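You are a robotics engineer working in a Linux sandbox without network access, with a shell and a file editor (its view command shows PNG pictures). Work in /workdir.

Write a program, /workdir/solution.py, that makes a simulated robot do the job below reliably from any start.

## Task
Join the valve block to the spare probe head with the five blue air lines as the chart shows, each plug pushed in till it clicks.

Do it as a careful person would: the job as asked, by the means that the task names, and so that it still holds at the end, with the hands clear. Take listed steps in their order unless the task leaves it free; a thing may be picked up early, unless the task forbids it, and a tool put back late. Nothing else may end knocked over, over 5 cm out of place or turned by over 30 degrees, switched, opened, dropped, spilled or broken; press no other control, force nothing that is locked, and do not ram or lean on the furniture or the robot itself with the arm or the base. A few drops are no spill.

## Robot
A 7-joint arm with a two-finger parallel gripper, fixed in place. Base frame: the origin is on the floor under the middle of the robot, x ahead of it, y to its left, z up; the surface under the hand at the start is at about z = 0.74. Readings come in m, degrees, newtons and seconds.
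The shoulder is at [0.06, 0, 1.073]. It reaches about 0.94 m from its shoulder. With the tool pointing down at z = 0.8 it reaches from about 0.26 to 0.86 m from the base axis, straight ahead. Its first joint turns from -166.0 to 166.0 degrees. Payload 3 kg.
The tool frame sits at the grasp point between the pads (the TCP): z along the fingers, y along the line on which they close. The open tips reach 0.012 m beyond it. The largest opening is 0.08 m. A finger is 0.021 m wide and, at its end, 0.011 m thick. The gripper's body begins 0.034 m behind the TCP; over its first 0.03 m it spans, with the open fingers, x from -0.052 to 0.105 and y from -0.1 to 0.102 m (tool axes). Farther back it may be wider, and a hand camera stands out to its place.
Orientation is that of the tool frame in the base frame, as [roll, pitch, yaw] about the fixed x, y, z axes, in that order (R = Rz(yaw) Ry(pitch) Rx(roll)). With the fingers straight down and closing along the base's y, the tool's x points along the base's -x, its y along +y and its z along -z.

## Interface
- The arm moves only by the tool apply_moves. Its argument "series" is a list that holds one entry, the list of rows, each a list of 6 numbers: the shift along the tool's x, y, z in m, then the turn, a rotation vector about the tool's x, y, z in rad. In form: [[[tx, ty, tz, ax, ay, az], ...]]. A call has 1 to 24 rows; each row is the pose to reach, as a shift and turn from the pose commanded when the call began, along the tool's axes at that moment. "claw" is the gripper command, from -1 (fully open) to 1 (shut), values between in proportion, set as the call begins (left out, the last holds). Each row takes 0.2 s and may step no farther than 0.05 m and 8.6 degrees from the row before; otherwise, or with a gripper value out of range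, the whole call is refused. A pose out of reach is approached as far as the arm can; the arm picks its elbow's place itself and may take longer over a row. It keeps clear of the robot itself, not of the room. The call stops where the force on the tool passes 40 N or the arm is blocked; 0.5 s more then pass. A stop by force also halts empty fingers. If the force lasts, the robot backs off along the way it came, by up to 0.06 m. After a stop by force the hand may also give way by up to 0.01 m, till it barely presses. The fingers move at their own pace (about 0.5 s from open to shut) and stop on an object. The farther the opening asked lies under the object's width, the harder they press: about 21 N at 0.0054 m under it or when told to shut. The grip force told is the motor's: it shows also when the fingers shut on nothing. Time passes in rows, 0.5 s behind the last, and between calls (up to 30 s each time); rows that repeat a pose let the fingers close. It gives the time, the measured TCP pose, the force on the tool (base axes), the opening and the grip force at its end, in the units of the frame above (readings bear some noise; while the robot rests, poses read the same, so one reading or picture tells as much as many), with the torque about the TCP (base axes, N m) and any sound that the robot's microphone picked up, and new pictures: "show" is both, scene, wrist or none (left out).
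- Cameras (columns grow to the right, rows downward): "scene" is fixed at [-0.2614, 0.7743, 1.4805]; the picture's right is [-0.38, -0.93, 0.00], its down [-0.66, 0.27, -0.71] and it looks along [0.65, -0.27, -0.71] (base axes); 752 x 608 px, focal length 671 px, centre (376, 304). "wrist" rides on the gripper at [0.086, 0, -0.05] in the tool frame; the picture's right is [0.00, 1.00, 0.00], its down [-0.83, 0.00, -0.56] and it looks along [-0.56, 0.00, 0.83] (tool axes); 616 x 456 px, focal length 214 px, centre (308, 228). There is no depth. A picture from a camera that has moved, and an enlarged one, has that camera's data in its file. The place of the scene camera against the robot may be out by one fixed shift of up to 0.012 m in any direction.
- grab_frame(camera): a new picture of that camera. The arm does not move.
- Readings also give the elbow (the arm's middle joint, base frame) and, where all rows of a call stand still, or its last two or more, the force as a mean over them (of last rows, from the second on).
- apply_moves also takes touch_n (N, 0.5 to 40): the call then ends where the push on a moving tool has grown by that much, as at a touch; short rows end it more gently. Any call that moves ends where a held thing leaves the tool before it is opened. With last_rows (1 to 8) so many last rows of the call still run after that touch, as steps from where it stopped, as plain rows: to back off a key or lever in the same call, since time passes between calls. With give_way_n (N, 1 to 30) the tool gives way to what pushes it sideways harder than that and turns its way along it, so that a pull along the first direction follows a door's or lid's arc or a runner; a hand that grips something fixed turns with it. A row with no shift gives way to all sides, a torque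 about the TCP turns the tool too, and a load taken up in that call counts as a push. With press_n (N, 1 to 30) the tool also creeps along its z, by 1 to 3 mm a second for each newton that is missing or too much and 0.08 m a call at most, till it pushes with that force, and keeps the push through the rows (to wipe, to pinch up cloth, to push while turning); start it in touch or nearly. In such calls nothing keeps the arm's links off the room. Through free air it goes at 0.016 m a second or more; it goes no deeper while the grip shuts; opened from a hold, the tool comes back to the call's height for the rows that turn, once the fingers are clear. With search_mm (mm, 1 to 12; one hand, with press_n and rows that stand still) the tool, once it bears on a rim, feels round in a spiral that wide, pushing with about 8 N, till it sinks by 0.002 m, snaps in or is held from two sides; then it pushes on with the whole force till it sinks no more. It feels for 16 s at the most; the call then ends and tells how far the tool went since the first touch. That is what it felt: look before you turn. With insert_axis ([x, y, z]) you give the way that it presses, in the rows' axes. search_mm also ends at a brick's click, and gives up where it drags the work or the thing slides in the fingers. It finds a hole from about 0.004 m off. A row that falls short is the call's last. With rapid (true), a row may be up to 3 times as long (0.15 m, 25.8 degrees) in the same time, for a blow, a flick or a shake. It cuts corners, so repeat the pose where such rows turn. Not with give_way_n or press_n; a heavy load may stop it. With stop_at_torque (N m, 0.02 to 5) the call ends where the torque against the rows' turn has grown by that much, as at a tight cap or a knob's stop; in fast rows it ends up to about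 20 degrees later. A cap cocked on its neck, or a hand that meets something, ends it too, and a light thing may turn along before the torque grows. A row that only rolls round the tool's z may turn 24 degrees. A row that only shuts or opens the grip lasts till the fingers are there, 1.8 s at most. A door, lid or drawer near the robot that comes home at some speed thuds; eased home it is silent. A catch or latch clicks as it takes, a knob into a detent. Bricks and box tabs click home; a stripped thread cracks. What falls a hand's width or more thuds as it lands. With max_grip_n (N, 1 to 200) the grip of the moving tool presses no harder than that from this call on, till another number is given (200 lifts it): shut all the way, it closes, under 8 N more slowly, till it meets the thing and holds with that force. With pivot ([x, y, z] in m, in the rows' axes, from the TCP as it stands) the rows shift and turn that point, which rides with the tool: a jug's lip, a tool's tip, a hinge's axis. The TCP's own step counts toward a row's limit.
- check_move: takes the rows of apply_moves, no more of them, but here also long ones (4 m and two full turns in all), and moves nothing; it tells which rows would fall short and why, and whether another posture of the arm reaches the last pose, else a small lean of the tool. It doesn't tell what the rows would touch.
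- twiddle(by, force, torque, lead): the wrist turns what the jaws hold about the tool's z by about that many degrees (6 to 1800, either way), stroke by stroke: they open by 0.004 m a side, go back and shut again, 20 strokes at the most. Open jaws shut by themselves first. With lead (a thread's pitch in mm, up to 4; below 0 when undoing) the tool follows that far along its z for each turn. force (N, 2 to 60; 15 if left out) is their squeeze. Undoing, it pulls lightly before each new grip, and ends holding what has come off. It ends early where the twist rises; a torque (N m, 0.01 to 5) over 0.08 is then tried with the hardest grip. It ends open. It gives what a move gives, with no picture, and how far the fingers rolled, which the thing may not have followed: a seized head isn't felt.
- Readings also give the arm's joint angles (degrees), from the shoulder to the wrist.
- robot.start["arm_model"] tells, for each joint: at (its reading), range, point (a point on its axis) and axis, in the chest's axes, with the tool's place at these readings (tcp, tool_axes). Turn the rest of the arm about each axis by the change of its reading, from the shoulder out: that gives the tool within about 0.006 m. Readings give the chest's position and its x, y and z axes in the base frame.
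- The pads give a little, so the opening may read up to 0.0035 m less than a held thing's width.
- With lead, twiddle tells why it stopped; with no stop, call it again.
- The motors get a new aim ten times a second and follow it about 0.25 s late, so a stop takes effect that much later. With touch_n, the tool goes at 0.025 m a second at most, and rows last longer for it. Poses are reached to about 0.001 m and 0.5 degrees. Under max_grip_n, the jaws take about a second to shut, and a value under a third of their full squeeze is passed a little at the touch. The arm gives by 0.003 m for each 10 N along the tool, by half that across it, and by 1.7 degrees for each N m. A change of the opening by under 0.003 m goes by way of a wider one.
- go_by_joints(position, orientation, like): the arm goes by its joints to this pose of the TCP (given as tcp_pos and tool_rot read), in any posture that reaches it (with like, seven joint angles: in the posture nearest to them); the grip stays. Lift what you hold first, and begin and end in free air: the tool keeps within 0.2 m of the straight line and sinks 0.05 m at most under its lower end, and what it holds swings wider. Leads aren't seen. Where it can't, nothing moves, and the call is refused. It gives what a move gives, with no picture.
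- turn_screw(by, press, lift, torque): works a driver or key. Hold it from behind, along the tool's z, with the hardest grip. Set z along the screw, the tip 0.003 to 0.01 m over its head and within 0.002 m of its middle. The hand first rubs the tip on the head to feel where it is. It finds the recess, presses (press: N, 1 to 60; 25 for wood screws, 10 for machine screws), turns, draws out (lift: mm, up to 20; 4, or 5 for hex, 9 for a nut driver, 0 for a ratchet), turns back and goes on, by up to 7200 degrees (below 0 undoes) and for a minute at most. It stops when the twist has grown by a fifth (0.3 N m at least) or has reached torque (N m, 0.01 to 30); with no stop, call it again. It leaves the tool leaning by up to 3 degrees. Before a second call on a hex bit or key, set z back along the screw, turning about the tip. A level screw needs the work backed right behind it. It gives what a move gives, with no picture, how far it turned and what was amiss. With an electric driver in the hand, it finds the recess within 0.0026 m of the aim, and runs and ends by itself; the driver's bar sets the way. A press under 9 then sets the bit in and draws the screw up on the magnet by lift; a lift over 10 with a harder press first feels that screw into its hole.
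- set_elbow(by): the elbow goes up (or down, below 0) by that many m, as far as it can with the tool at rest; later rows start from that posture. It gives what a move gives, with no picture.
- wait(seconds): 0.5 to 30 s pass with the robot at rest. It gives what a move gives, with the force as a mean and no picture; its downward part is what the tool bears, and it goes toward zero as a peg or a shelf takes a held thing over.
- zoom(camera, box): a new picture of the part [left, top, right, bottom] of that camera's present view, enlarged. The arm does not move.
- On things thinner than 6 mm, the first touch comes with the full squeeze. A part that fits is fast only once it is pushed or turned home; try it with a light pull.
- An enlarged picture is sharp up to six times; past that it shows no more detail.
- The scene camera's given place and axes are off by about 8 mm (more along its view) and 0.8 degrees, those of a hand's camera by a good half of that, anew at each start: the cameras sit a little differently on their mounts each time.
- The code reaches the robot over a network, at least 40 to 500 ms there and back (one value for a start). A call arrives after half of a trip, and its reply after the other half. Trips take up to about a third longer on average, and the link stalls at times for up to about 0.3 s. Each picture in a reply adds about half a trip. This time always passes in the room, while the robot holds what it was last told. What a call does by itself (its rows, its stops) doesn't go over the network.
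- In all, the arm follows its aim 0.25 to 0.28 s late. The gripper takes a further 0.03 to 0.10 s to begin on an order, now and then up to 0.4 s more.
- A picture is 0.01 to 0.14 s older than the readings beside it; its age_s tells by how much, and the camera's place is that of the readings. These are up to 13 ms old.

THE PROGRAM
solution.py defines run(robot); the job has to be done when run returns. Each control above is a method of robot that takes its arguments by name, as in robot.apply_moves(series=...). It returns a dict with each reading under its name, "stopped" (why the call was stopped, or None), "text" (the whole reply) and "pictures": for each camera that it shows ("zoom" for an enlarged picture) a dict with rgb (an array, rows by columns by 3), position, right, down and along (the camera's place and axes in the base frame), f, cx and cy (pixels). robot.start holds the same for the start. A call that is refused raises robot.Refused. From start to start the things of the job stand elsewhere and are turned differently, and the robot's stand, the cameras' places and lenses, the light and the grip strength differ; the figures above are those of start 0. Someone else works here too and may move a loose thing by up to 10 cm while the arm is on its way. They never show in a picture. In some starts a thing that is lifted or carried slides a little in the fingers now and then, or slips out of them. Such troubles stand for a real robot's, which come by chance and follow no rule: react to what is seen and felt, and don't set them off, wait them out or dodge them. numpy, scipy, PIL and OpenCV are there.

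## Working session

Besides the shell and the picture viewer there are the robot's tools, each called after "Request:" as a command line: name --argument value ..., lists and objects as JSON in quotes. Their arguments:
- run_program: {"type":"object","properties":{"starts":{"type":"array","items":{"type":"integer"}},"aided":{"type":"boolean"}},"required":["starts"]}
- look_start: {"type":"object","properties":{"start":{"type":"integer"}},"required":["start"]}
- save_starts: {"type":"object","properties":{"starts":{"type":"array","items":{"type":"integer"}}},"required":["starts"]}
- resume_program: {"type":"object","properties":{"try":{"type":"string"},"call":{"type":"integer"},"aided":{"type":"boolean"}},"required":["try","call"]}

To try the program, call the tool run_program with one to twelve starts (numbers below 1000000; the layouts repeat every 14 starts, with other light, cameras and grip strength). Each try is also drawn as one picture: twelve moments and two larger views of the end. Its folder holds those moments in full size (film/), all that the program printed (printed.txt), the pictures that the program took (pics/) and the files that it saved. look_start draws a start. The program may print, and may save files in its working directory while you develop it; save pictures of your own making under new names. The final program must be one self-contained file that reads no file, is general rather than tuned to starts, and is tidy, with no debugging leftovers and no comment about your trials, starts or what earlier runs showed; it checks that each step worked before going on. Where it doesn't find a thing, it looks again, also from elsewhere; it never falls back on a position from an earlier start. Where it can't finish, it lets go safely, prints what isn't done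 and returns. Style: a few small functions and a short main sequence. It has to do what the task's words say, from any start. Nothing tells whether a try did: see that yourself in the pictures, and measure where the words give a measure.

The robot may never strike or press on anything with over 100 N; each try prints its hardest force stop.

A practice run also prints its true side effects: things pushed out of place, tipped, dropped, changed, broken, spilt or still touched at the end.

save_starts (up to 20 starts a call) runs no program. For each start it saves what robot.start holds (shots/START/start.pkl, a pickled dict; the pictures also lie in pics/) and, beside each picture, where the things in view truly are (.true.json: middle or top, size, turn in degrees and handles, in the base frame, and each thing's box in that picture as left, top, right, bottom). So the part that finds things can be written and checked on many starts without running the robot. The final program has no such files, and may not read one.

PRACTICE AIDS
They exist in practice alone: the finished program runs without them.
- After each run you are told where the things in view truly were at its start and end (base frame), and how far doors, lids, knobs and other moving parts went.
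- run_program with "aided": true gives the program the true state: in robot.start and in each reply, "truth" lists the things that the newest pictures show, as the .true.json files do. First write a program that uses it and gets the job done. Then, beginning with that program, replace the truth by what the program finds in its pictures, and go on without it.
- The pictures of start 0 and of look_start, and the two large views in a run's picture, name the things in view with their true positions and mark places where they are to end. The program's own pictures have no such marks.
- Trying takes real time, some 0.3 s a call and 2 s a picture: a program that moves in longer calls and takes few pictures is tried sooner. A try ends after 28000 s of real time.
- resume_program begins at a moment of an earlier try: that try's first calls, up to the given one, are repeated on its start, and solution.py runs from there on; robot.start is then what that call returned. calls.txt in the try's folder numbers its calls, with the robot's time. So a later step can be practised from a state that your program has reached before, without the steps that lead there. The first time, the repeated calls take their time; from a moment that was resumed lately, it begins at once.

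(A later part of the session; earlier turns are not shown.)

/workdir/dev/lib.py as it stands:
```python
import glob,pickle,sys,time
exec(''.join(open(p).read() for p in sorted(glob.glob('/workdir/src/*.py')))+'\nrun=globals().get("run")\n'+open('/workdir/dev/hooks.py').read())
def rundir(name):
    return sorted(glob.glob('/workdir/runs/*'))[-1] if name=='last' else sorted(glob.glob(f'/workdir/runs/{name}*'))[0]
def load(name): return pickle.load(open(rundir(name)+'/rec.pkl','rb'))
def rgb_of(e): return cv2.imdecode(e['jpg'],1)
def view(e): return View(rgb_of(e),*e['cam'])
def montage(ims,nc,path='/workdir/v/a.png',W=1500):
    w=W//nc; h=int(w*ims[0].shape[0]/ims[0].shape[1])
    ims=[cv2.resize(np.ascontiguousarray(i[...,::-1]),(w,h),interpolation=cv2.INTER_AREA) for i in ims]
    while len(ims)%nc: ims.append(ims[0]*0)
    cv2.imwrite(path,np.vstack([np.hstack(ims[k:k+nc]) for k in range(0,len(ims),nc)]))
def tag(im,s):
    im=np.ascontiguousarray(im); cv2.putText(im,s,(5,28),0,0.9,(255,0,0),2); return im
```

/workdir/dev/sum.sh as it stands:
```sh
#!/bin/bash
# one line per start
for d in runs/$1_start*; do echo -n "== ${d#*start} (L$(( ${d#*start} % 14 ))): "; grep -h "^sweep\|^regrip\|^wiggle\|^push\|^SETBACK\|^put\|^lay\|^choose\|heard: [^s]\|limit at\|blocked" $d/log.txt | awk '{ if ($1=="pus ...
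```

```bash
cd /workdir; ls; sh dev/sum.sh 049; cat dev/e17.py
```

```text
build.py
dev
old
pics
runs
shots
solution.py
src
start0
v
== 150 (L10): Dl+ D+ Dl+ D+ Dl+ D+ oput Dl+ D+ oput Dl+ D+ ports ABCDE12345
== 151 (L11): oput {thud}oput Dl+ D+ Dl+ D+ Dl+ D+ Dl+ [the line's far end is not in view] [the line's far end is not in view] D+ oput Dl+ D+ ports ABCDE12345
== 152 (L12): Dl+ oput D+ Dl+ D+ Dl+ D+ Dl+ D+ Dl+ D+ ports ABCDE12345
== 153 (L13): Dl+ oput D+ Dl+ D+ Dl+ D+ Dl+ D-+ oput Dl+ DwvSw+ ports ABCDE12345
== 155 (L1): Dl--+ Dr+ Dl+ D+ Dl+ D+ oput Dl+ D+ oput Dl+ D+ ports ABCDE12345
== 157 (L3): Dl+ Dr-+ Dl+ Dr[the plug has slid in the fingers] put D+ Dl+ D+ oput Dl+ D+ oput Dl+ D+ ports ABCDE12345
== 158 (L4): Dl+ D+ Dl+ D+ Dl+ D+ Dl+ D+ oput Dl+ D+ ports ABCDE12345
== 160 (L6): Dl+ D+ Dl+ D+ Dl+ Dr+ oput Dl+ D+ oput Dl+ D+ ports ABCDE12345
== 161 (L7): Dl+ D+ Dl+ D+ Dl+ D+ oput Dl+ D+ oput Dl+ DwwvSwvS+ ports ABCDE12345
== 162 (L8): Dl+ D+ Dl+ D+ Dl+ D+ oput Dl+ D+ oput Dl+ DwvSwwvS+ ports ABCDE12345
== 163 (L9): Dl+ Dr+ Dl+ D+ Dl+ D+ oput Dlw+ D+ oput Dl+ DwvSwvSwvSwwwv[the plug did not click] put Dww+ ports ABCDE12345
== 167 (L13): Dl+ D+ Dl+ D+ Dl+ D+ Dl+ D+ oput Dl+ D+ ports ABCDE12345
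_join_all = join_all
def join_all(job, pairs):
    return _join_all(job, [dict((p[0], p) for p in pairs)[k] for k in (3, 1, 4, 2, 0)])
```

```bash
cd /workdir; cat src/g_job.py; cat src/a_head.py
```

```text
# ---------------------------------------------------------------- handling a plug

def crossing(views, points):
    """Where the views' lines of sight to these points pass closest to each other."""
    across = [np.eye(3) - np.outer(ray, ray) for ray in (unit(p - view.place) for view, p in zip(views, points))]
    return np.linalg.solve(sum(across), sum(a @ p for a, p in zip(across, points)))


def approach(grasp):
    """The poses by which the hand comes down: high up, aside for a first look, and over the grasp for a second."""
    side = level(grasp[3] + 90)
    side *= np.sign(side @ (Survey.MIDDLE - 0.05 * Y - grasp[:3]))
    aside = shifted(grasp, 0.065 * side + (0.19 if grasp[1] > -0.04 else 0.11) * Z)
    aside[4] = min(aside[4], 30)
    return np.r_[aside[:2], 0.23, aside[3:]], aside, np.r_[grasp[:2], aside[2:]], shifted(grasp, 0.05 * Z)


def close_look(arm, plug, grasp):
    """The plug measured from two sides; the hand ends above the grasp."""
    poses, views, seen = approach(grasp), [], []
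    for way in (poses[:2], poses[2:]):
        arm.go(*way, claw=claw_for(OPENING))
        views.append(arm.look(plug.point + 0.01 * plug.axis, 0.042))
        seen.append([near for near in spot_plugs(views[-1], plug.point, 0.018, 0.018) if near.axis @ plug.axis > 0.7])
        if not seen[-1]:
            raise Setback("the plug is not where it was seen")
    guess = Plug(crossing(views, [found[0].point for found in seen]), seen[1][0].axis)
    free = fit_plug(views, guess, np.array([0.005, 0.005, 0.005, 0.15, 0.15]))
    flat = fit_plug(views, seen[1][0], np.array([0.005, 0.005, 0.0003, 0.15, 0.02]))
    log("close", *[f[0] for f in seen], guess, free, flat)  # dev
    best = free if LYING_HEIGHT + 0.0015 < free.point[2] < 0.03 and free.score > flat.score else flat
    if best.score < 0.4:
        raise Setback("the plug is unclear from close by")
    # A plug that stands on its tip gives way to the hand; it is expected half way down.
    sag = np.clip(0.5 * TIP * best.axis[2], min(0.5 * (LYING_HEIGHT - best.point[2]), 0), 0)
    return Plug(best.point + sag * Z, unit(best.axis - sag / TIP * Z))


def is_direct(plug, grasp):
    return np.allclose(grasp, grasp_of(plug))


def pick_up(arm, plug, grasp):
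    """Grips the plug, with the grasp moved to where the plug proves to be; returns it in the tool's axes."""
    true, direct = close_look(arm, plug, grasp), is_direct(plug, grasp)
    grasp = grasp_of(true) if direct else above_bench(shifted(grasp, true.point - plug.point))
    arm.go(shifted(grasp, 0.021 * Z), step=0.015)
    arm.creep(shifted(grasp, 0.017 * Z))
    arm.move(shifted(arm.aim, (grasp - arm.pose)[:3]), step=0.0015, touch_n=4)
    if arm.pose[2] > grasp[2] + 0.004:
        raise Setback("the fingers do not get down beside the plug")
    arm.open_to(0)
    if direct and arm.gap > 0.0113:  # the pads touch the nut
        log("regrip", arm.gap)  # dev
        arm.open_to(OPENING)
        arm.nudge(-0.002 * level(grasp[3]))
        arm.open_to(0)
    if arm.gap < 0.0015:
        raise Setback("the fingers closed on nothing")
    axes = axes_of(arm.pose)
    return Plug((true.point - arm.pose[:3]) @ axes * [1, 0, 1], unit(true.axis @ axes * [1, 0, 1]))


def in_hand(arm, held):
    """The held plug, slid along its axis and tilted to where the hand's camera shows it now."""
    if not 0.008 < arm.gap < 0.0135:
        raise Setback("the plug does not sit between the pads")
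    axes = axes_of(arm.pose)
    point, axis = arm.pose[:3] + axes @ held.point, axes @ held.axis
    slide = slide_of(arm.look(point + 0.008 * axis, 0.029), Plug(point, axis))
    log("held", describe(held), "slide", slide * 1000, 0)  # dev
    tilt = tilt_of(arm.look(point + (slide - 0.005) * axis, 0.01), Plug(point + slide * axis, axis))
    now = Plug(held.point + slide * held.axis, turn(Y, tilt - np.clip(tilt, -2, 2)) @ held.axis)
    if not (-0.003 < now.point @ held.axis < 0.008 and 20 < slant_of(now) < 55):
        raise Setback("the plug has slid in the fingers")
    return now


def way_in(held, port, azimuth):
    """The poses by which the plug comes down over the port, and those by which the hand leaves."""
    hover = upright(held, port + 0.012 * Z, azimuth)
    seated = shifted(hover, -0.021 * Z)
    clear = shifted(seated, 0.035 * level(azimuth) + 0.018 * Z)
    away = pose_at(clear[:3] + 0.03 * level(azimuth) + 0.1 * Z, azimuth, -15)
    return [shifted(hover, 0.045 * Z), hover], [seated, clear, away]


def come_down(arm, on_rim, radius):
    """Brings the tip just over the rim, and circles the port there to push a hose out of the nut's way."""
    arm.go(shifted(on_rim, 0.009 * Z), step=0.01)
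    for height in (0.006, 0.0035, 0.001):
        arm.creep(shifted(on_rim, height * Z))
    if radius:
        arm.look(on_rim[:3] - 0.012 * Z, 0.04)  # dev
        circle = [shifted(arm.aim, radius * level(angle)) for angle in np.arange(0.0, 420, 30)]
        arm.move(*circle, arm.aim, step=0.007, touch_n=6)
        for _ in range(2):
            arm.creep(shifted(on_rim, 0.001 * Z))
        arm.look(on_rim[:3] - 0.012 * Z, 0.04)  # dev


def push_home(arm, on_rim, force):
    """Pushes the plug down, with this force once it is in; returns whether it sank in and whether it clicked."""
    def clicked():
        return arm.heard("snap") > snaps

    snaps = arm.heard("snap")
    for _ in range(8):
        arm.nudge(-0.003 * Z)
        sunk = on_rim[2] - arm.pose[2] > 0.0022
        if sunk and not clicked() and arm.force[2] > 13:
            log("wiggle")  # dev
            arm.look(on_rim[:3] - 0.012 * Z, 0.04)  # dev
            circle = [shifted(arm.aim, 0.0017 * level(angle)) for angle in np.arange(0.0, 540, 45)]
            arm.run_rows(circle + [arm.aim] * 3)
        if arm.force[2] > (force if sunk or clicked() else 8):
            break
    off = (arm.pose - on_rim)[:3] * 1000  # dev
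    log("push", round(off @ level(on_rim[3]), 1), round(off @ level(on_rim[3] + 90), 1), round(off[2], 1), round(arm.force[2], 1), clicked())  # dev
    return sunk, clicked()


def click_in(arm, held, port, azimuth):
    """Tries spots till the held plug finds the port, then ways in till it clicks; returns how it is held by then."""
    spots, sweeps, found = list(port + TRIALS @ level(azimuth + np.array([0, 90]))), list(SWEEPS), False
    while spots and sweeps:
        held = in_hand(arm, held)
        log("trial" if sweeps[0] == 0 else "sweep", *np.round(TRIALS[-len(spots)] * 1000, 1), sweeps[0])  # dev
        on_rim = upright(held, spots[0], azimuth)
        come_down(arm, on_rim, sweeps[0])
        sunk, clicked = push_home(arm, on_rim, 13 if len(sweeps) > 1 else 19)
        if clicked:
            return held
        arm.go(np.r_[arm.aim[:2], on_rim[2] + 0.01, arm.aim[3:]], step=0.004)
        found |= sunk
        del (sweeps if found else spots)[0]
    raise Setback("the plug did not click")


def insert(arm, held, port, azimuth):
    """Stands the held plug in the port, pushes it in till it clicks and lets go."""
    arm.go(*way_in(held, port, azimuth)[0], step=0.02)
    held = click_in(arm, held, port, azimuth)
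    arm.nudge((arm.force[2] - 2) / 2200 * Z)
    arm.open_to(OPENING)
    _, clear, away = way_in(held, port, azimuth)[1]
    arm.move(clear, step=0.005, touch_n=5)
    arm.move(away, step=0.015)


def pull_out(arm, port, azimuth):
    """Grips the plug that stands in the port and draws it out; returns it in the tool's axes."""
    held = Plug(np.array([-0.005, 0.0, 0.009]), unit(X + Z))
    down, (seated, clear, away) = way_in(held, port, azimuth)
    arm.go(REST, claw=claw_for(OPENING))
    arm.go(away, clear, step=0.02)
    arm.creep(clear)
    arm.go(shifted(arm.aim, (seated - arm.pose)[:3]), step=0.003, touch_n=6)
    arm.open_to(0)
    arm.move(down[0], step=0.003)
    if arm.gap < 0.008:
        raise Setback("the plug stays in its port")
    return held


# ---------------------------------------------------------------- the job

def times_near(points, point):
    return sum(np.linalg.norm(point - other) < 0.03 for other in points)


class Job:
    """What is plugged in and what is held, and the steps that join two ports."""

    def __init__(self, arm, ports):
        self.arm, self.ports, self.filled = arm, ports, {}
        self.held = self.taken = self.grip = self.before = self.tail = self.course = self.clutter = self.anchor = None
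        self.failed, self.caught, self.left, self.setbacks, self.tail_tries = [], [], [], 0, 0

    @property
    def boxes(self):
        return FIXTURE + [self.ports[k] + STANDING_PLUG for k in self.filled]

    def survey(self, behind):
        """Looks over the mat, after each setback from another side, and if asked also behind the valve block."""
        def halves(y):
            areas = (patch(np.array([x, y, 0]), X, Y, 0.15, 0.075, 0.075) for x in (-0.15, 0.15))
            return [self.arm.look(area.reshape(-1, 3), 0.015) for area in areas]

        aside = (0, 0.05, -0.05)[self.setbacks % 3]
        self.arm.hover(viewpoint(np.array([aside, -0.045, 0.0]), 0.30, FRONT, 18), claw=-1)
        views = halves(-0.2)
        if behind:
            self.arm.move(viewpoint(np.array([aside, 0.085, 0.0]), 0.35 if self.filled else 0.31, FRONT, 22))
        return Survey(views + halves(-0.02), self.boxes)

    def choose(self, mat, worths):
        """The plug that is best taken next and a grasp for it; one that lies badly is only moved."""
        boxes, choices = self.boxes + SURROUNDINGS, []
        for plug, worth in worths:
            clutter = mat.clutter(plug, lifted=False)
            clutter = clutter[np.argsort(np.linalg.norm(clutter - plug.point, axis=1))[:900]]
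            failed = [grasp for point, grasp in self.failed if np.linalg.norm(point - plug.point) < 0.008]
            for grasp, cost in [(grasp_of(plug), -3), *other_grasps(plug, mat.course(plug))]:
                room, gap = hand_room(grasp, boxes), room_among(clutter, grasp)
                if room > 0.004 and grasp[2] < plug.point[2] + 0.016:
                    merit = 50 * min(room, 0.02) + 1000 * min(gap, 0.0035) + 100 * min(gap, 0.01) - cost
                    repeats = sum(np.sum(axes_of(grasp) * axes_of(old)) > 2.85 for old in failed)
                    choices.append((worth + merit - 1.5 * len(failed) - 2 * repeats, plug, grasp))
                    if cost < 0 and merit > 7 and not failed:
                        break
        for value, plug, grasp in sorted(choices, key=lambda choice: -choice[0])[:100]:
            if self.arm.reaches(*approach(grasp), grasp):
                log("choose", plug, "direct" if is_direct(plug, grasp) else grasp, value)  # dev
                return plug, grasp
        raise Setback("no plug lies where it can be taken")

    def take(self, mat, worths, anchor=None):
        """Picks up the best of these plugs; returns whether it is held so that it can be pushed in."""
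        plug, grasp = self.choose(mat, worths)
        self.course, self.clutter = mat.course(plug), mat.clutter(plug, lifted=True)
        self.anchor = self.course[:40][-1] if anchor is None else anchor
        self.failed.append((plug.point, grasp))
        self.held = pick_up(self.arm, plug, grasp)
        self.taken, self.grip = plug, self.arm.aim
        self.draw(shifted(self.grip, 0.03 * Z))
        self.failed.pop()
        return is_direct(plug, grasp) and 0.009 < self.arm.gap < 0.0128

    def draw(self, *waypoints):
        """Moves the held line with a light pull; one that holds fast is laid back where it was taken."""
        self.arm.move(*waypoints, step=0.01, touch_n=5 + 3 * times_near(self.caught, self.taken.point))
        if "force" in (self.arm.reply["stopped"] or ""):
            self.caught.append(self.taken.point)
            self.set_down(self.grip)
            raise Setback("the line is caught")
        if self.arm.gap < 0.0015:
            raise Setback("the line has slipped out of the fingers")

    def put_down(self):
        """Lays the held plug on a clear place, pointing away from its anchor; a line with none goes along the mat."""
        def merit(place):
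            room = clearness(place, self.clutter, here) + min(leeway(place, self.boxes), 0.012)
            return room - 0.01 * times_near(self.left, place.point)

        arm, here, places = self.arm, self.arm.pose[:3], []
        lead = np.clip(here[2], 0.06, 0.17) * Z
        self.left.append(self.taken.point)
        if self.anchor is not None:
            skew = wrapped(azimuth_of(self.taken.axis) - azimuth_of(self.taken.point - self.anchor))
            places = places_around(self.anchor, (-200, 20), np.clip(skew, SKEW, -SKEW), self.boxes)
        if not places:
            places, lead = places_around(-0.15 * Y, (-16, 13), 0, FIXTURE), 0.35 * Z - 0.25 * X
        for self.tail in sorted(places, key=merit, reverse=True)[:80]:
            pose, regrasp = lying(self.held, self.tail), grasp_of(self.tail)
            if (hand_room(pose, self.boxes + SURROUNDINGS) > 0.004
                    and arm.reaches(shifted(pose, lead), pose, *approach(regrasp), regrasp)):
                break
        else:
            self.tail, pose = self.taken, self.grip
        log("put", self.tail, lead)  # dev
        self.draw(np.r_[here[:2], max(here[2], min(pose[2] + lead[2], 0.19)), arm.aim[3:]], shifted(pose, lead))
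        self.set_down(pose)

    def set_down(self, pose):
        self.arm.move(shifted(pose, 0.012 * Z), step=0.01, touch_n=6)
        self.arm.move(np.r_[self.arm.aim[:2], pose[2], self.arm.aim[3:]], step=0.002, touch_n=4)
        self.let_go()

    def let_go(self):
        self.arm.open_to(OPENING)
        self.held = None
        self.arm.rise(0.2)

    def take_line(self, port):
        """Picks up a free line: first one on the fixture or at the edge, then the one that frees the most room."""
        def worth(plug):
            course, clutter = mat.course(plug), mat.clutter(plug, lifted=True)
            urgent = 9 * (max(course[:, 1].max(), plug.point[1]) > -0.005) + 3 * (plug.point[1] < -0.25)
            room = max(clearness(place, clutter, port - 0.18 * Y) for place in places[::2])
            return plug.score + urgent + 150 * room - 20 * min(times_near(self.caught, plug.point), 1)

        mat = self.before = self.survey(behind=not self.filled or self.setbacks > 0)
        places = places_around(port, BEARINGS, SKEW, self.boxes)
        troubles = self.caught + [point for point, _ in self.failed]
        free = [plug for plug in mat.plugs if len(mat.course(plug)) > 4 and times_near(troubles, plug.point) < 6]
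        return self.take(mat, [(plug, worth(plug)) for plug in free])

    def lift_line(self):
        """Raises the held line over its middle, or as near there as the arm reaches, till it hangs free."""
        middle = np.clip(self.course.mean(0), [-0.1, -0.18, 0], [0.1, 0.06, 0]) + 0.25 * Z
        top = pose_at([0, -0.15, 0.385], self.arm.aim[3], 45)
        ways = [[pose_at(middle + share * (top[:3] - middle), top[3], lean), np.r_[top[:4], lean, 0]]
                for share, lean in product((0, 0.3, 0.6), (45, 25))]
        self.anchor = None
        self.draw(*self.arm.first_in_reach(ways))

    def plug_valve(self, valve):
        """Lays the far end of the hanging line ready on the mat and pushes its near end into the valve."""
        def leaves_room(place):
            seated = way_in(self.held, port, azimuth_of(place.axis) - SKEW - 30)[1][0]
            return room_among(self.clutter, seated) > 0.002 and hand_room(seated, beyond) > 0.012

        arm, port = self.arm, self.ports[valve]
        beyond = FIXTURE[2:] + [self.ports[k] + STANDING_PLUG for k in self.filled if abs(k - valve) > 1]
        places = filter(leaves_room, places_around(port, BEARINGS, SKEW, self.boxes))
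        for self.tail in sorted(places, key=lambda place: -clearness(place, self.clutter, port - 0.18 * Y))[:60]:
            out = azimuth_of(self.tail.axis) - SKEW
            hang = pose_at(self.tail.point * [1, 1, 0] + 0.081 * level(out - 48) + 0.385 * Z, out - 70, 45)
            lay = [shifted(hang, -0.075 * Z), pose_at(hang[:3] + 0.12 * level(out + 146) - 0.165 * Z, out - 50, 40),
                   pose_at(port * [1, 1, 0] + 0.05 * level(out - 30) + 0.16 * Z, out - 30, 10)]
            down, leave = way_in(self.held, port, out - 30)
            if arm.reaches(hang, *lay, *down, *leave, *approach(grasp_of(self.tail)), grasp_of(self.tail)):
                break
        else:
            raise Setback("no place for the far end is in reach")
        log("lay", self.tail, clearness(self.tail, self.clutter, self.tail.point))  # dev
        arm.go(hang, step=0.02)
        arm.note(arm.robot.wait(seconds=2), arm.aim)
        arm.go(*lay, step=0.02)
        insert(arm, self.held, port, out - 30)
        self.held, self.filled[valve], self.tail_tries = None, out - 30, 0

    def take_tail(self, port):
        """Picks up the plug at the far end of the line that stands in this port."""
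        def signs(plug):
            expected = np.linalg.norm(plug.point - self.tail.point) < 0.07 and plug.axis @ self.tail.axis > 0.5
            new = all(np.linalg.norm(plug.point - old.point) > 0.012 or plug.axis @ old.axis < 0.8
                      for old in self.before.plugs)
            log("signs", plug, expected, new, mat.leads_to(plug, port), len(mat.course(plug)))  # dev
            return int(expected) + new + mat.leads_to(plug, port) + 0.1 * plug.score

        self.tail_tries += 1
        mat = self.survey(behind=False)
        best = max((plug for plug in mat.plugs if np.linalg.norm(plug.point - port) < HOSE), key=signs, default=None)
        if best is None or signs(best) < 2:
            self.tail_tries += 1
            raise Setback("the line's far end is not in view")
        self.tail = best
        return self.take(mat, [(best, 0)], port)

    def plug_probe(self, valve, probe):
        """Pushes the held end of the valve's line into the probe."""
        arm, port = self.arm, self.ports[probe]
        between = (port + self.ports[valve]) / 2 * X - 0.1 * Y + 0.2 * Z
        for azimuth in FRONT + np.array([-15, -30, 0, -45, 15]):
            before = upright(self.held, port + 0.06 * Z + 0.05 * level(azimuth), azimuth)
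            ready = [pose_at(between, azimuth, 25), before]
            if arm.reaches(*ready, *sum(way_in(self.held, port, azimuth), [])):
                break
        arm.go(*ready, step=0.025)
        insert(arm, self.held, port, azimuth)
        self.held, self.filled[probe] = None, azimuth

    def start_over(self, port):
        """Takes the line out of this port and lays it on the mat again."""
        self.held, self.anchor = pull_out(self.arm, self.ports[port], self.filled[port]), None
        del self.filled[port]
        self.recover()

    def advance(self, valve, probe):
        """Does the next step toward joining these two ports."""
        if probe in self.filled or (valve in self.filled and self.tail_tries >= 6):
            self.start_over(probe if probe in self.filled else valve)
        elif valve not in self.filled and self.take_line(self.ports[valve]):
            self.lift_line()
            self.plug_valve(valve)
        elif valve in self.filled and self.take_tail(self.ports[valve]):
            self.plug_probe(valve, probe)
        else:
            self.put_down()

    def recover(self):
        """Gets the hand empty and clear."""
        if self.arm.aim[4] < -30:
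            self.arm.move(shifted(self.arm.aim, 0.05 * Z + 0.05 * level(self.arm.aim[3])), step=0.01)
        try:
            if self.held is not None and self.arm.gap > 0.0015:
                return self.put_down()
        except Setback as why:
            print(f"While laying a line down: {why}.")
        self.let_go()

    def check_ports(self):
        """Forgets the plugs that have come out again."""
        self.arm.move(REST)
        self.arm.hover(viewpoint(self.ports[7] - 0.03 * Y, 0.26, FRONT, 35))
        view = self.arm.look(self.ports, 0.02)
        self.filled = {k: azimuth for k, azimuth in self.filled.items() if not is_open(view, self.ports[k])}
        log("ports", "".join(PORT_NAMES[k] for k in range(10) if not is_open(view, self.ports[k])))  # dev

    def joined(self, pair):
        return all(port in self.filled for port in pair)

    def join(self, pair):
        """Joins two ports with a line; returns whether that was done."""
        self.setbacks, self.left = 0, []
        for _ in range(16):
            try:
                self.advance(*pair)
            except (Setback, self.arm.robot.Refused) as why:
                print(f"Line {name_of(pair)}: {why}.")
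                log("SETBACK", str(why))  # dev
                shot(self.arm)  # dev
                self.setbacks += 1
                self.recover()
            if self.joined(pair):
                return True
        return False


def name_of(pair):
    return "-".join(PORT_NAMES[port] for port in pair)


def join_all(job, pairs):
    """Joins the pairs in turn, a line that has come loose first; returns those left undone."""
    undone = pairs
    for _ in range(len(pairs) + 3):
        if not undone or not job.join(max(undone, key=lambda pair: sum(port in job.filled for port in pair))):
            break
        job.check_ports()
        undone = [pair for pair in pairs if not job.joined(pair)]
    return undone


def run(robot):
    arm = Arm(robot)
    try:
        ports = find_bench(arm)
        chart = read_chart(arm)
    except (Setback, robot.Refused) as why:
        print(f"Not done, no line is joined: {why}.")
        return
    # A line that runs to the left sags onto the ports that it passes, so those are filled before it.
    pairs = sorted(enumerate(chart), key=lambda pair: (ports[pair[1], 0] < ports[pair[0], 0], -pair[0]))
    undone = join_all(Job(arm, ports), pairs)
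    arm.move(REST)
    shot(arm, "done")  # dev
    print(f"Not done: {', '.join(map(name_of, undone))}." if undone else "All five lines are joined.")
"""Joins the valve block to the probe head with the five air lines, as the chart shows.

Work is done in the bench frame: its origin lies on the bench under the middle valve,
x runs along the valves, y toward the probe head and z up. Lengths are in metres and
angles in degrees. A tool pose is [x, y, z, azimuth, lean, roll]: the hand's camera is on
the side of the azimuth, and the fingers lean that way from straight down.
"""
from dataclasses import dataclass
from itertools import product

import cv2
import numpy as np
from scipy import ndimage
from scipy.optimize import least_squares, linear_sum_assignment
from scipy.spatial import cKDTree
from scipy.spatial.transform import Rotation

X, Y, Z = np.eye(3)
BENCH_HEIGHT = 0.74
PORT_NAMES = "ABCDE12345"
PORTS = np.array([[0.048 * k, 0.0, 0.036] for k in range(-2, 3)]
                 + [[0.064 * k, 0.095, 0.112] for k in range(-2, 3)])
RING_RADIUS = 0.008

# A plug is placed by its grip point, on its axis in the black sleeve.
# Pieces of its outline: what lies inside, from and to where along the axis, at which radius,
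# from and to which angle off the line of sight, and whether it faces the tip (1), the hose (-1) or aside.
OUTLINE = ([(kind, along, radius, (angle, angle), 0) for angle in (-87, 87) for kind, along, radius in (
    ("blue", (-0.0082, -0.0062), 0.0055), ("dark", (-0.004, 0.0005), 0.0059),
    ("dark", (0.0010, 0.0055), 0.0059), ("metal", (0.022, 0.026), 0.0023))]
    + [("blue", (-0.005, -0.005), 0.0059, (a - 10, a + 10), 1) for a in (-52, -26, 0, 26, 52)]
    + [("blue", (-0.0089, -0.0089), 0.0055, (a - 15, a + 15), -1) for a in (-50, 50)]
    + [("dark", (0.0071, 0.0071), 0.0068, (-30, 30), 1), ("metal", (0.0287, 0.0287), 0.0004, (-90, 90), 1)])
TIP, LYING_HEIGHT, HOSE = 0.029, 0.0063, 0.31
RIM_BIAS = 2.0  # the sleeve's rounded rim makes a plug look tilted by this much

CAMERA_PLACE = np.array([0.086, 0.0, -0.05])
CAMERA_AXES = np.array([[0.0, 1.0, 0.0], [-0.827, 0.0, -0.562], [-0.562, 0.0, 0.827]])
CAMERA_TILT = 34.2
FRONT = -90.0
REST = np.array([0, -0.14, 0.3, FRONT, 0, 0])
OPENING = 0.022
# The bearings from a valve at which a line's far end is laid down, and how far its plug then points off them.
BEARINGS, SKEW = (-112, -56), -33
# Where the tip is tried on a port: nearer to the hand, and aside.
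TRIALS = np.array([(0, 0), (-2.8, 0), (2.8, 0), (-5.5, -0.7), (5.5, 0.7), (-1.5, 2), (1.5, -2)]) / 1000
# How wide the tip circles a port, try by try, while a hose keeps the plug from going home.
SWEEPS = (0, 0.012, -0.016, 0.02)

# Boxes by two corners: a plug over its port, the fixture and what stands around the mat.
STANDING_PLUG = np.array([(-0.008, -0.008, 0), (0.008, 0.008, 0.04)])
FIXTURE = [((-0.127, -0.018, 0), (0.127, 0.037, 0.036)), ((-0.147, -0.013, 0), (0.147, 0.013, 0.008)),
           ((-0.179, 0.08, 0), (0.179, 0.11, 0.113)), ((-0.192, 0.068, 0), (0.192, 0.122, 0.006))]
SURROUNDINGS = [((-1, 0.15, 0), (1, 1, 0.08)), ((-1, 0.19, 0), (1, 1, 0.2)), ((-1, 0.24, 0), (1, 1, 1)),
                ((-1, -0.27, 0), (-0.255, 1, 0.036)), ((-1, -0.02, 0), (-0.25, 1, 0.05)),
                ((0.262, -0.27, 0), (1, 1, 0.036)), ((-1, -0.1, 0), (-0.35, 1, 0.2)), ((0.35, -0.27, 0), (1, 1, 0.16))]
# The hand in the tool's axes, as boxes and how far each is padded: body, camera, wrist and fingers.
HAND = [((-0.02, -0.1, -0.09), (0.02, 0.1, -0.036)), ((0, -0.05, -0.092), (0, 0.05, -0.092)),
        ((0.085, -0.014, -0.08), (0.109, 0.014, -0.047)), ((0.05, -0.012, -0.08), (0.09, 0.012, -0.05)),
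        ((0, 0, -0.28), (0, 0, -0.11)),
        ((-0.0105, -0.026, -0.008), (0.0105, 0.026, 0.012)), ((-0.0105, -0.039, -0.036), (0.0105, 0.039, -0.008))]
PADDING = np.array([0, 0.061, 0, 0, 0.055, 0, 0])


class Setback(Exception):
    """A step did not work out."""


@dataclass
class Plug:
    point: np.ndarray
    axis: np.ndarray
    score: float = 1.0


def unit(v):
    return np.asarray(v, float) / np.linalg.norm(v, axis=-1, keepdims=True)


def level(azimuth):
    """The level direction at this many degrees from x."""
    a = np.radians(azimuth)
    return np.stack([np.cos(a), np.sin(a), np.zeros_like(a)], -1)


def azimuth_of(v):
    return np.degrees(np.arctan2(v[1], v[0]))


def wrapped(angle):
    return (angle + 180) % 360 - 180


def turn(axis, degrees):
    return Rotation.from_rotvec(np.radians(degrees) * np.asarray(axis, float)).as_matrix()


def pose_at(point, azimuth, lean, roll=0.0):
    return np.r_[point, azimuth, lean, roll]


def axes_of(pose):
    return Rotation.from_euler("xyz", [180 + pose[5], -pose[4], pose[3]], degrees=True).as_matrix()


def pose_from(point, axes):
    roll, pitch, yaw = Rotation.from_matrix(axes).as_euler("xyz", degrees=True)
    return pose_at(point, yaw, -pitch, wrapped(roll - 180))


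def shifted(pose, shift):
    return np.r_[pose[:3] + shift, pose[3:]]


def viewpoint(target, distance, azimuth, tilt):
    """The pose in which the hand's camera looks at target, tilted toward azimuth from straight above."""
    pose = pose_at(target, azimuth, CAMERA_TILT - tilt)
    return shifted(pose, -axes_of(pose) @ (CAMERA_PLACE + distance * CAMERA_AXES[2]))
```

```bash
cd /workdir; ls runs | tail -30; for r in runs/049*153* runs/049*163*; do echo $r; grep -nE "^(.*)(push|wiggle|sweep|trial|SETBACK|held)" $r/printed.txt | tail -32; done
```

```text
047_start142
047_start143
047_start144
047_start145
047_start146
047_start147
047_start148
047_start149
048_start112
048_start116
048_start117
048_start118
048_start122
048_start123
048_start131
048_start132
048_start154
048_start159
049_start150
049_start151
049_start152
049_start153
049_start155
049_start157
049_start158
049_start160
049_start161
049_start162
049_start163
049_start167
runs/049_start153
runs/049_start163
```

```bash
cd /workdir; cat /tmp/t63.py; cat dev/m.py; cat build.py; cat src/c_arm.py
```

```text
exec(open('/workdir/dev/lib.py').read())
ims=[]
for n in ('048_start117','048_start132','048_start154'):
    R=load(n); ks=[k for k,e in enumerate(R) if e['label'] in('push_home','come_down')]; print(n,ks)
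    ims+=[tag(rgb_of(R[k]),f"{n[-3:]} {k} {R[k]['label']}") for k in ks[-3:]]
montage(ims,3)
"""m.py RUN NCOLS [labels or indices or a-b]"""
exec(open('/workdir/dev/lib.py').read())
R=load(sys.argv[1]); sel=sys.argv[3].split(',') if len(sys.argv)>3 else None
def want(i,e):
    if sel is None: return True
    for s in sel:
        if s==str(i) or s==e['label']: return True
        if '-' in s and int(s.split('-')[0])<=i<=int(s.split('-')[1]): return True
ims=[tag(rgb_of(e),f"{i} {e['label']}") for i,e in enumerate(R) if want(i,e)]
montage(ims,int(sys.argv[2])); print(len(R),len(ims))
import sys,glob
parts=sorted(glob.glob('src/*.py'))
mode=sys.argv[1] if len(sys.argv)>1 else 'dev'
text=''.join(open(p).read() for p in parts)
if mode=='final':
    text=''.join(l for l in text.splitlines(True) if not l.rstrip().endswith('# dev')).rstrip()+'\n'
else:
    if mode!='dev': text+='\n\n'+open(mode).read()
    text+=open('dev/hooks.py').read()
compile(text,'solution.py','exec')
open('solution.py','w').write(text); print(len(text.splitlines()),'lines')
# ---------------------------------------------------------------- the arm

def claw_for(gap):
    return 1 - gap / 0.04


class Arm:
    """The robot, commanded and read in the bench frame."""

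    def __init__(self, robot):
        self.robot, self.reply, self.sounds = robot, robot.start, []
        self.lens = robot.start["pictures"]["wrist"]
        self.mount = np.zeros(6)
        self.origin, self.frame = np.zeros(3), np.eye(3)
        self.aim = self.pose

    def shift_frame(self, origin, axes):
        """Takes a new frame, given in the present one."""
        self.origin, self.frame = self.origin + self.frame @ origin, self.frame @ axes
        self.aim = pose_from((self.aim[:3] - origin) @ axes, axes.T @ axes_of(self.aim))

    @property
    def pose(self):
        axes = Rotation.from_euler("xyz", self.reply["tool_rot"], degrees=True).as_matrix()
        return pose_from((self.reply["tcp_pos"] - self.origin) @ self.frame, self.frame.T @ axes)

    @property
    def force(self):
        return np.array(self.reply.get("mean force", self.reply["wrist_force"])) @ self.frame

    @property
    def gap(self):
        return self.reply["finger_gap"]

    @property
    def trouble(self):
        """Why the last call ended early or fell short, or None."""
        return self.reply["stopped"] or ("out of reach" if "out of reach" in self.reply["text"] else None)

    def unwound(self, pose):
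        """The pose with its azimuth counted from the robot's side, so that the wrist stays in its range."""
        home = azimuth_of(-self.origin @ self.frame - pose[:3])
        return np.r_[pose[:3], home + wrapped(pose[3] - home), pose[4:]]

    def series(self, poses):
        """The poses as rows counted from the aim; a turn goes on past half a circle without a jump."""
        axes, twist, rows = axes_of(self.aim), np.zeros(3), []
        for pose in poses:
            short = Rotation.from_matrix(axes.T @ axes_of(pose)).as_rotvec()
            long = short * (1 - 2 * np.pi / max(np.linalg.norm(short), 1e-9))
            twist = short if np.linalg.norm(short - twist) <= np.linalg.norm(long - twist) else long
            rows.append(np.r_[(pose[:3] - self.aim[:3]) @ axes, twist].tolist())
        return [rows]

    def note(self, reply, aim):
        """Takes in a reply; the aim is kept while the tool follows it, as rows count from the aim."""
        self.reply = reply
        self.sounds += [line for line in reply["text"].splitlines() if line.startswith("heard")]
        miss = self.pose - aim
        miss[3:] = wrapped(miss[3:])
        self.aim = aim + miss * (1 if self.trouble else 0.1 * (np.linalg.norm(self.force) < 3))
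        log_reply(self, miss)  # dev

    def run_rows(self, poses, **options):
        self.note(self.robot.apply_moves(series=self.series(poses), **options), poses[-1])
        return self.trouble

    def path(self, waypoints, step, angle=8):
        poses, here = [], self.unwound(self.aim)
        for there in map(self.unwound, waypoints):
            change = np.abs(there - here)
            count = max(np.linalg.norm(change[:3]) / step, (np.hypot(*change[3:5]) + change[5]) / angle, 1)
            poses += list(np.linspace(here, there, int(np.ceil(count)) + 1)[1:])
            here = there
        return poses

    def move(self, *waypoints, step=0.045, **options):
        """Goes through the waypoints; returns why it stopped early, or None."""
        poses = self.path(waypoints, step)
        poses.append(poses[-1])
        for first in range(0, len(poses), 24):
            if self.run_rows(poses[first:first + 24], **options):
                break
        return self.trouble

    def reaches(self, *waypoints):
        try:
            return "fall short" not in self.robot.check_move(series=self.series(self.path(waypoints, 1.0, 70)))["text"]
        except self.robot.Refused:
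            return False

    def first_in_reach(self, ways):
        """The first of the ways that the arm can go, or else the last."""
        return next((way for way in ways[:-1] if self.reaches(*way)), ways[-1])

    def go(self, *waypoints, slack=0.004, **options):
        """A move that has to arrive."""
        if self.move(*waypoints, **options):
            miss = self.pose - waypoints[-1]
            if np.linalg.norm(miss[:3]) > slack or np.abs(wrapped(miss[3:])).max() > 750 * slack:
                raise Setback(f"a move fell short ({self.trouble})")

    def swing(self, position, axes, posture):
        """Goes by the joints to a pose in the base frame, near this posture; returns whether a way was found."""
        orientation, like = Rotation.from_matrix(axes).as_euler("xyz", degrees=True).tolist(), posture.tolist()
        try:
            self.reply = self.robot.go_by_joints(position=position.tolist(), orientation=orientation, like=like)
        except self.robot.Refused:
            return False
        self.note(self.reply, self.pose)
        return True

    def tool_at(self, posture):
        """The tool's place and axes in the base frame at these joint angles."""
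        model = self.robot.start["arm_model"]
        place, axes = np.array(model["tcp"]), np.array(model["tool_axes"]).T
        for point, axis, change in list(zip(model["point"], model["axis"], posture - model["at"]))[::-1]:
            place, axes = point + turn(axis, change) @ (place - point), turn(axis, change) @ axes
        return self.reply["chest position"] + place, axes

    def come_round(self, pose):
        """Brings an arm that lies beyond the mast on its stand round to the pose's side, by standing it upright."""
        here, bearing = np.array(self.reply["joint angles"]), azimuth_of(self.origin + self.frame @ pose[:3])
        aside = here + [33 * np.sign(wrapped(azimuth_of(self.reply["tcp_pos"]) - bearing)), 0, 0, 0, 0, 0, 0]
        postures = [here, aside, [aside[0], -10, aside[2], 25, 0, 30, aside[6]],
                    [bearing, -10, 0, 25, 0, 30, 0], [bearing, -15, 0, 115, 0, 80, 0]]
        for first, last in zip(postures, postures[1:]):
            for posture in np.linspace(first, last, 4)[1:]:
                self.swing(*self.tool_at(posture), posture)

    def swing_to(self, pose):
        """Goes to a pose in free air, with the elbow up and the wrist amid its range; returns whether it got there."""
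        position = self.origin + self.frame @ pose[:3]
        posture = np.array([azimuth_of(position), 10, 0, 115, 0, 65, 0])
        return self.swing(position, self.frame @ axes_of(pose), posture) or (self.reaches(pose) and not self.move(pose))

    def hover(self, pose, **options):
        """Goes to a pose high over the mat, by way of the rest posture if the arm has got twisted."""
        joints = self.reply["joint angles"]
        if abs(joints[2]) > 25 or abs(joints[4]) > 75 or not self.reaches(pose):
            self.move(REST)
            self.swing_to(REST)
        self.move(pose, **options)

    def nudge(self, shift, **options):
        self.run_rows([shifted(self.aim, shift * share) for share in (0.5, 1, 1, 1)], **options)

    def creep(self, pose):
        """A short move that is counted from where the tool truly is."""
        self.nudge(pose[:3] - self.pose[:3])

    def rise(self, height):
        self.move(shifted(self.aim, max(height - self.aim[2], 0.01) * Z), step=0.02)

    def open_to(self, gap):
        for _ in range(3):
            self.nudge(0 * Z, claw=claw_for(gap))
            if not self.reply["stopped"]:
                break

    def heard(self, sound):
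        """How often this sound has been heard so far."""
        return sum(line.count(sound) for line in self.sounds)

    def view_of(self, picture, mount):
        axes = np.array([picture["right"], picture["down"], picture["along"]])
        place, axes = remounted(np.array(picture["position"]), axes, mount)
        return View(picture["rgb"], (place - self.origin) @ self.frame, axes @ self.frame,
                    picture["f"], np.array([picture["cx"], picture["cy"]]))

    def look(self, points, margin):
        """An enlarged picture of these points, with a margin around them, from the hand's camera."""
        size = np.array(self.lens["rgb"].shape[1::-1])
        local = ((np.atleast_2d(points) - self.pose[:3]) @ axes_of(self.pose) - CAMERA_PLACE) @ CAMERA_AXES.T
        spots = np.vstack([(local[:, :2] + s) / np.maximum(local[:, 2:], 0.02) for s in (-margin, margin)])
        pixels = size / 2 + self.lens["f"] * spots
        box = size * np.clip((np.ptp(pixels, axis=0) / size).max(), 1 / 6, 1)
        corner = np.clip((pixels.min(0) + pixels.max(0) - box) / 2, 0, size - box)
        reply = self.robot.zoom(camera="wrist", box=[int(v) for v in np.r_[corner, corner + box]])
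        view = self.view_of(reply["pictures"]["zoom"], self.mount)
        record(self, view, reply)  # dev
        return view
```

```bash
cd /workdir; ls runs/049_start153; cat dev/s.sh dev/sum.sh; cat dev/hooks.py | head -60
```

```text
calls.txt
film
film.png
log.txt
pics
printed.txt
rec.pkl
solution.py
#!/bin/bash
# brief log
grep -v "^  <pic\|^  \[\|^signs\|^survey" runs/$1*/log.txt | sed 's/,ax\[[^]]*\]//g; s/  */ /g; s/Plug//g' | cut -c1-${2:-200}
#!/bin/bash
# one line per start
for d in runs/$1_start*; do echo -n "== ${d#*start} (L$(( ${d#*start} % 14 ))): "; grep -h "^sweep\|^regrip\|^wiggle\|^push\|^SETBACK\|^put\|^lay\|^choose\|heard: [^s]\|limit at\|blocked" $d/log.txt | awk '{ if ($1=="push") printf "%s", ($6=="True"?"+ ":($4<-3?"v":"-")); else if ($1=="choose") printf "%s", ($0~/direct/?"D":"o"); else if ($1=="SETBACK") printf "[%s] ", substr($0,9,34); else if ($1=="regrip") printf "r"; else if ($1=="sweep") printf "S"; else if ($1=="wiggle") printf "w"; else if ($1=="put") printf "put "; else if ($1=="lay") printf "l"; else if ($0~/heard/) printf "{%s}", substr($0,index($0,"heard:")+7,12); else printf "{STOP}"}'; grep "^ports" $d/log.txt | tail -1; done


import pickle as _pickle, sys as _sys, time as _time
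_REC = []
_T0 = _time.time()
np.set_printoptions(suppress=True, linewidth=200)
_LOG = open('log.txt','w',buffering=1) if 'robot_link' in ' '.join(_sys.argv) or __name__=='<run_path>' else _sys.stdout
def _p(*a): print(*a, file=_LOG)
def log(*a):
    _p(*[np.round(x, 4) if isinstance(x, (np.ndarray, float)) else
            f"Plug({np.round(x.point*1000,1)},az{azimuth_of(x.axis):.0f},ax{np.round(x.axis,2)},s{x.score:.2f})" if isinstance(x, Plug) else x for x in a])
def _who(skip=('log_reply','note','run_rows','nudge','open_to','move','go','record','look','_who','<listcomp>','<lambda>','shot')):
    f = _sys._getframe(1)
    while f.f_code.co_name in skip: f = f.f_back
    return f.f_code.co_name
def log_reply(arm, miss):
    r = arm.reply
    extra = [l[:170] for l in r['text'].splitlines() if not l.startswith(('time','tcp_pos','tool_rot','wrist_force','mean force','moment','finger_','joint','elbow','chest','truth','stops so far'))]
    extra = [l.replace('the force on the tool changed by as much as was asked','touch').split('; the commanded')[0] for l in extra]
    _p(f"  [{r['time']:.0f} {_who()}]", np.round(arm.pose[:3]*1000, 1), np.round(arm.pose[3:]).astype(int), 'miss', np.round(np.linalg.norm(miss[:3])*1000, 1), np.round(np.abs(miss[3:]).max(), 1),
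          'F', np.round(arm.force, 1), 'gap', round(r['finger_gap']*1000, 1), 'q', np.round(r['joint angles']).astype(int).tolist(), 'el', round(r['elbow'][2], 2), *extra)
def _truth(arm, reply):
    t = reply.get('truth') or []
    if isinstance(t, dict): t = t.get('things', [])
    return [((np.array(x['centre']) - arm.origin) @ arm.frame, x.get('yaw', 0) - azimuth_of(arm.frame[:, 0]), x.get('tilt')) for x in t if x.get('name') == 'air line plug']
def record(arm, view, reply, label=None):
    _REC.append(dict(label=label or _who(), jpg=cv2.imencode('.jpg', view.rgb, [cv2.IMWRITE_JPEG_QUALITY, 97, cv2.IMWRITE_JPEG_SAMPLING_FACTOR, cv2.IMWRITE_JPEG_SAMPLING_FACTOR_444])[1], cam=(view.place, view.axes, view.focal, view.centre), pose=arm.pose,
                     truth=_truth(arm, reply), time=arm.reply['time'], gap=arm.reply['finger_gap'], frame=(arm.origin, arm.frame, arm.mount)))
    _p(f"  <pic {len(_REC)-1} {_REC[-1]['label']}>")
def shot(arm, label='scene'):
    c = arm.view_of(arm.robot.start['pictures']['scene'], np.zeros(6)) if 'scene' in arm.robot.start.get('pictures', {}) else arm.scene
    px = c.project(np.array(list(product([-0.22, 0.22], [-0.26, 0.12], [0, 0.18]))))
    lo, hi = np.clip(px.min(0), 0, [752, 608]), np.clip(px.max(0), 0, [752, 608])
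    r = arm.robot.zoom(camera='scene', box=[int(v) for v in np.r_[lo, hi]])
    record(arm, arm.view_of(r['pictures']['zoom'], np.zeros(6)), r, label)
_run = run
def run(robot):
    try: _run(robot)
    finally:
        _pickle.dump(_REC, open('rec.pkl', 'wb')); print('real time', round(_time.time() - _T0))
def describe(p):
    pt, ax = p.point, p.axis
    return f"(along {(pt[0]+pt[2])*707:.1f} up {(pt[0]-pt[2])*707:.1f} y {pt[1]*1000:.1f} pitch {np.degrees(np.arctan2(ax[0],ax[2]))-45:.1f} s {p.score:.2f})"
```

```bash
cd /workdir; for s in 153 161 162 163; do echo == $s; grep -E "^(push|wiggle|sweep|trial|SETBACK)|<pic .*(push_home|come_down)" runs/049_start$s/log.txt | tail -26 | tr '\n' ';'; echo; done
```

```text
== 153
trial 0.0 0.0 0;push 0.2 -0.2 -9.5 13.1 True;trial 0.0 0.0 0;push 0.5 -0.0 -10.0 15.2 True;trial 0.0 0.0 0;push 0.6 0.4 -10.3 17.4 True;trial 0.0 0.0 0;push -0.0 0.0 -10.0 15.0 True;trial 0.0 0.0 0;push 0.1 0.3 -9.9 17.0 True;trial 0.0 0.0 0;push 0.2 0.0 -0.7 12.5 False;trial -2.8 0.0 0;push 0.6 -0.3 -10.0 18.2 True;trial 0.0 0.0 0;push -0.3 -0.4 -9.6 15.9 True;trial 0.0 0.0 0;wiggle;  <pic 105 push_home>;push 0.6 -0.8 -6.7 13.9 False;sweep 0.0 0.0 0.012;  <pic 108 come_down>;  <pic 109 come_down>;wiggle;  <pic 110 push_home>;push 0.5 -0.6 -9.1 13.6 True;
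== 161
trial 0.0 0.0 0;push 0.5 -0.5 -10.3 15.0 True;trial 0.0 0.0 0;push -0.3 -0.1 -10.6 15.4 True;trial 0.0 0.0 0;push 0.5 -0.4 -10.2 17.6 True;trial 0.0 0.0 0;push -1.1 -0.1 -10.4 17.4 True;trial 0.0 0.0 0;push -0.0 -0.6 -10.2 16.9 True;trial 0.0 0.0 0;wiggle;  <pic 103 push_home>;wiggle;  <pic 104 push_home>;push -0.5 -0.8 -9.3 17.2 False;sweep 0.0 0.0 0.012;  <pic 107 come_down>;  <pic 108 come_down>;wiggle;  <pic 109 push_home>;push -0.0 -0.3 -8.8 13.6 False;sweep 0.0 0.0 -0.016;  <pic 112 come_down>;  <pic 113 come_down>;push -0.3 -0.3 -10.1 17.9 True;
== 162
trial 0.0 0.0 0;push 0.3 -0.6 -10.6 20.8 True;trial 0.0 0.0 0;push -0.3 -0.4 -10.6 19.3 True;trial 0.0 0.0 0;push 0.4 -0.5 -10.1 16.8 True;trial 0.0 0.0 0;push 0.4 -0.4 -10.6 17.0 True;trial 0.0 0.0 0;push -0.1 -0.4 -9.9 13.3 True;trial 0.0 0.0 0;wiggle;  <pic 103 push_home>;push 0.3 -1.2 -6.1 15.7 False;sweep 0.0 0.0 0.012;  <pic 106 come_down>;  <pic 107 come_down>;wiggle;  <pic 108 push_home>;wiggle;  <pic 109 push_home>;push 0.4 -0.3 -8.3 15.3 False;sweep 0.0 0.0 -0.016;  <pic 112 come_down>;  <pic 113 come_down>;push 0.0 -0.4 -10.6 17.4 True;
== 163
wiggle;  <pic 109 push_home>;push 0.0 -1.1 -8.2 15.2 False;sweep 0.0 0.0 -0.016;  <pic 112 come_down>;  <pic 113 come_down>;wiggle;  <pic 114 push_home>;push 0.1 -0.7 -7.7 13.0 False;sweep 0.0 0.0 0.02;  <pic 117 come_down>;  <pic 118 come_down>;wiggle;  <pic 119 push_home>;wiggle;  <pic 120 push_home>;wiggle;  <pic 121 push_home>;push 1.2 -0.2 -9.6 19.7 False;SETBACK the plug did not click;trial 0.0 0.0 0;wiggle;  <pic 131 push_home>;wiggle;  <pic 132 push_home>;push 0.3 -0.4 -9.2 15.8 True;
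```

```bash
cd /workdir; python dev/m.py 049_start163 4 104-121,131,132 && cp v/a.png v/b.png; python dev/m.py 049_start153 3 105-112
```

```text
135 20
113 8
```

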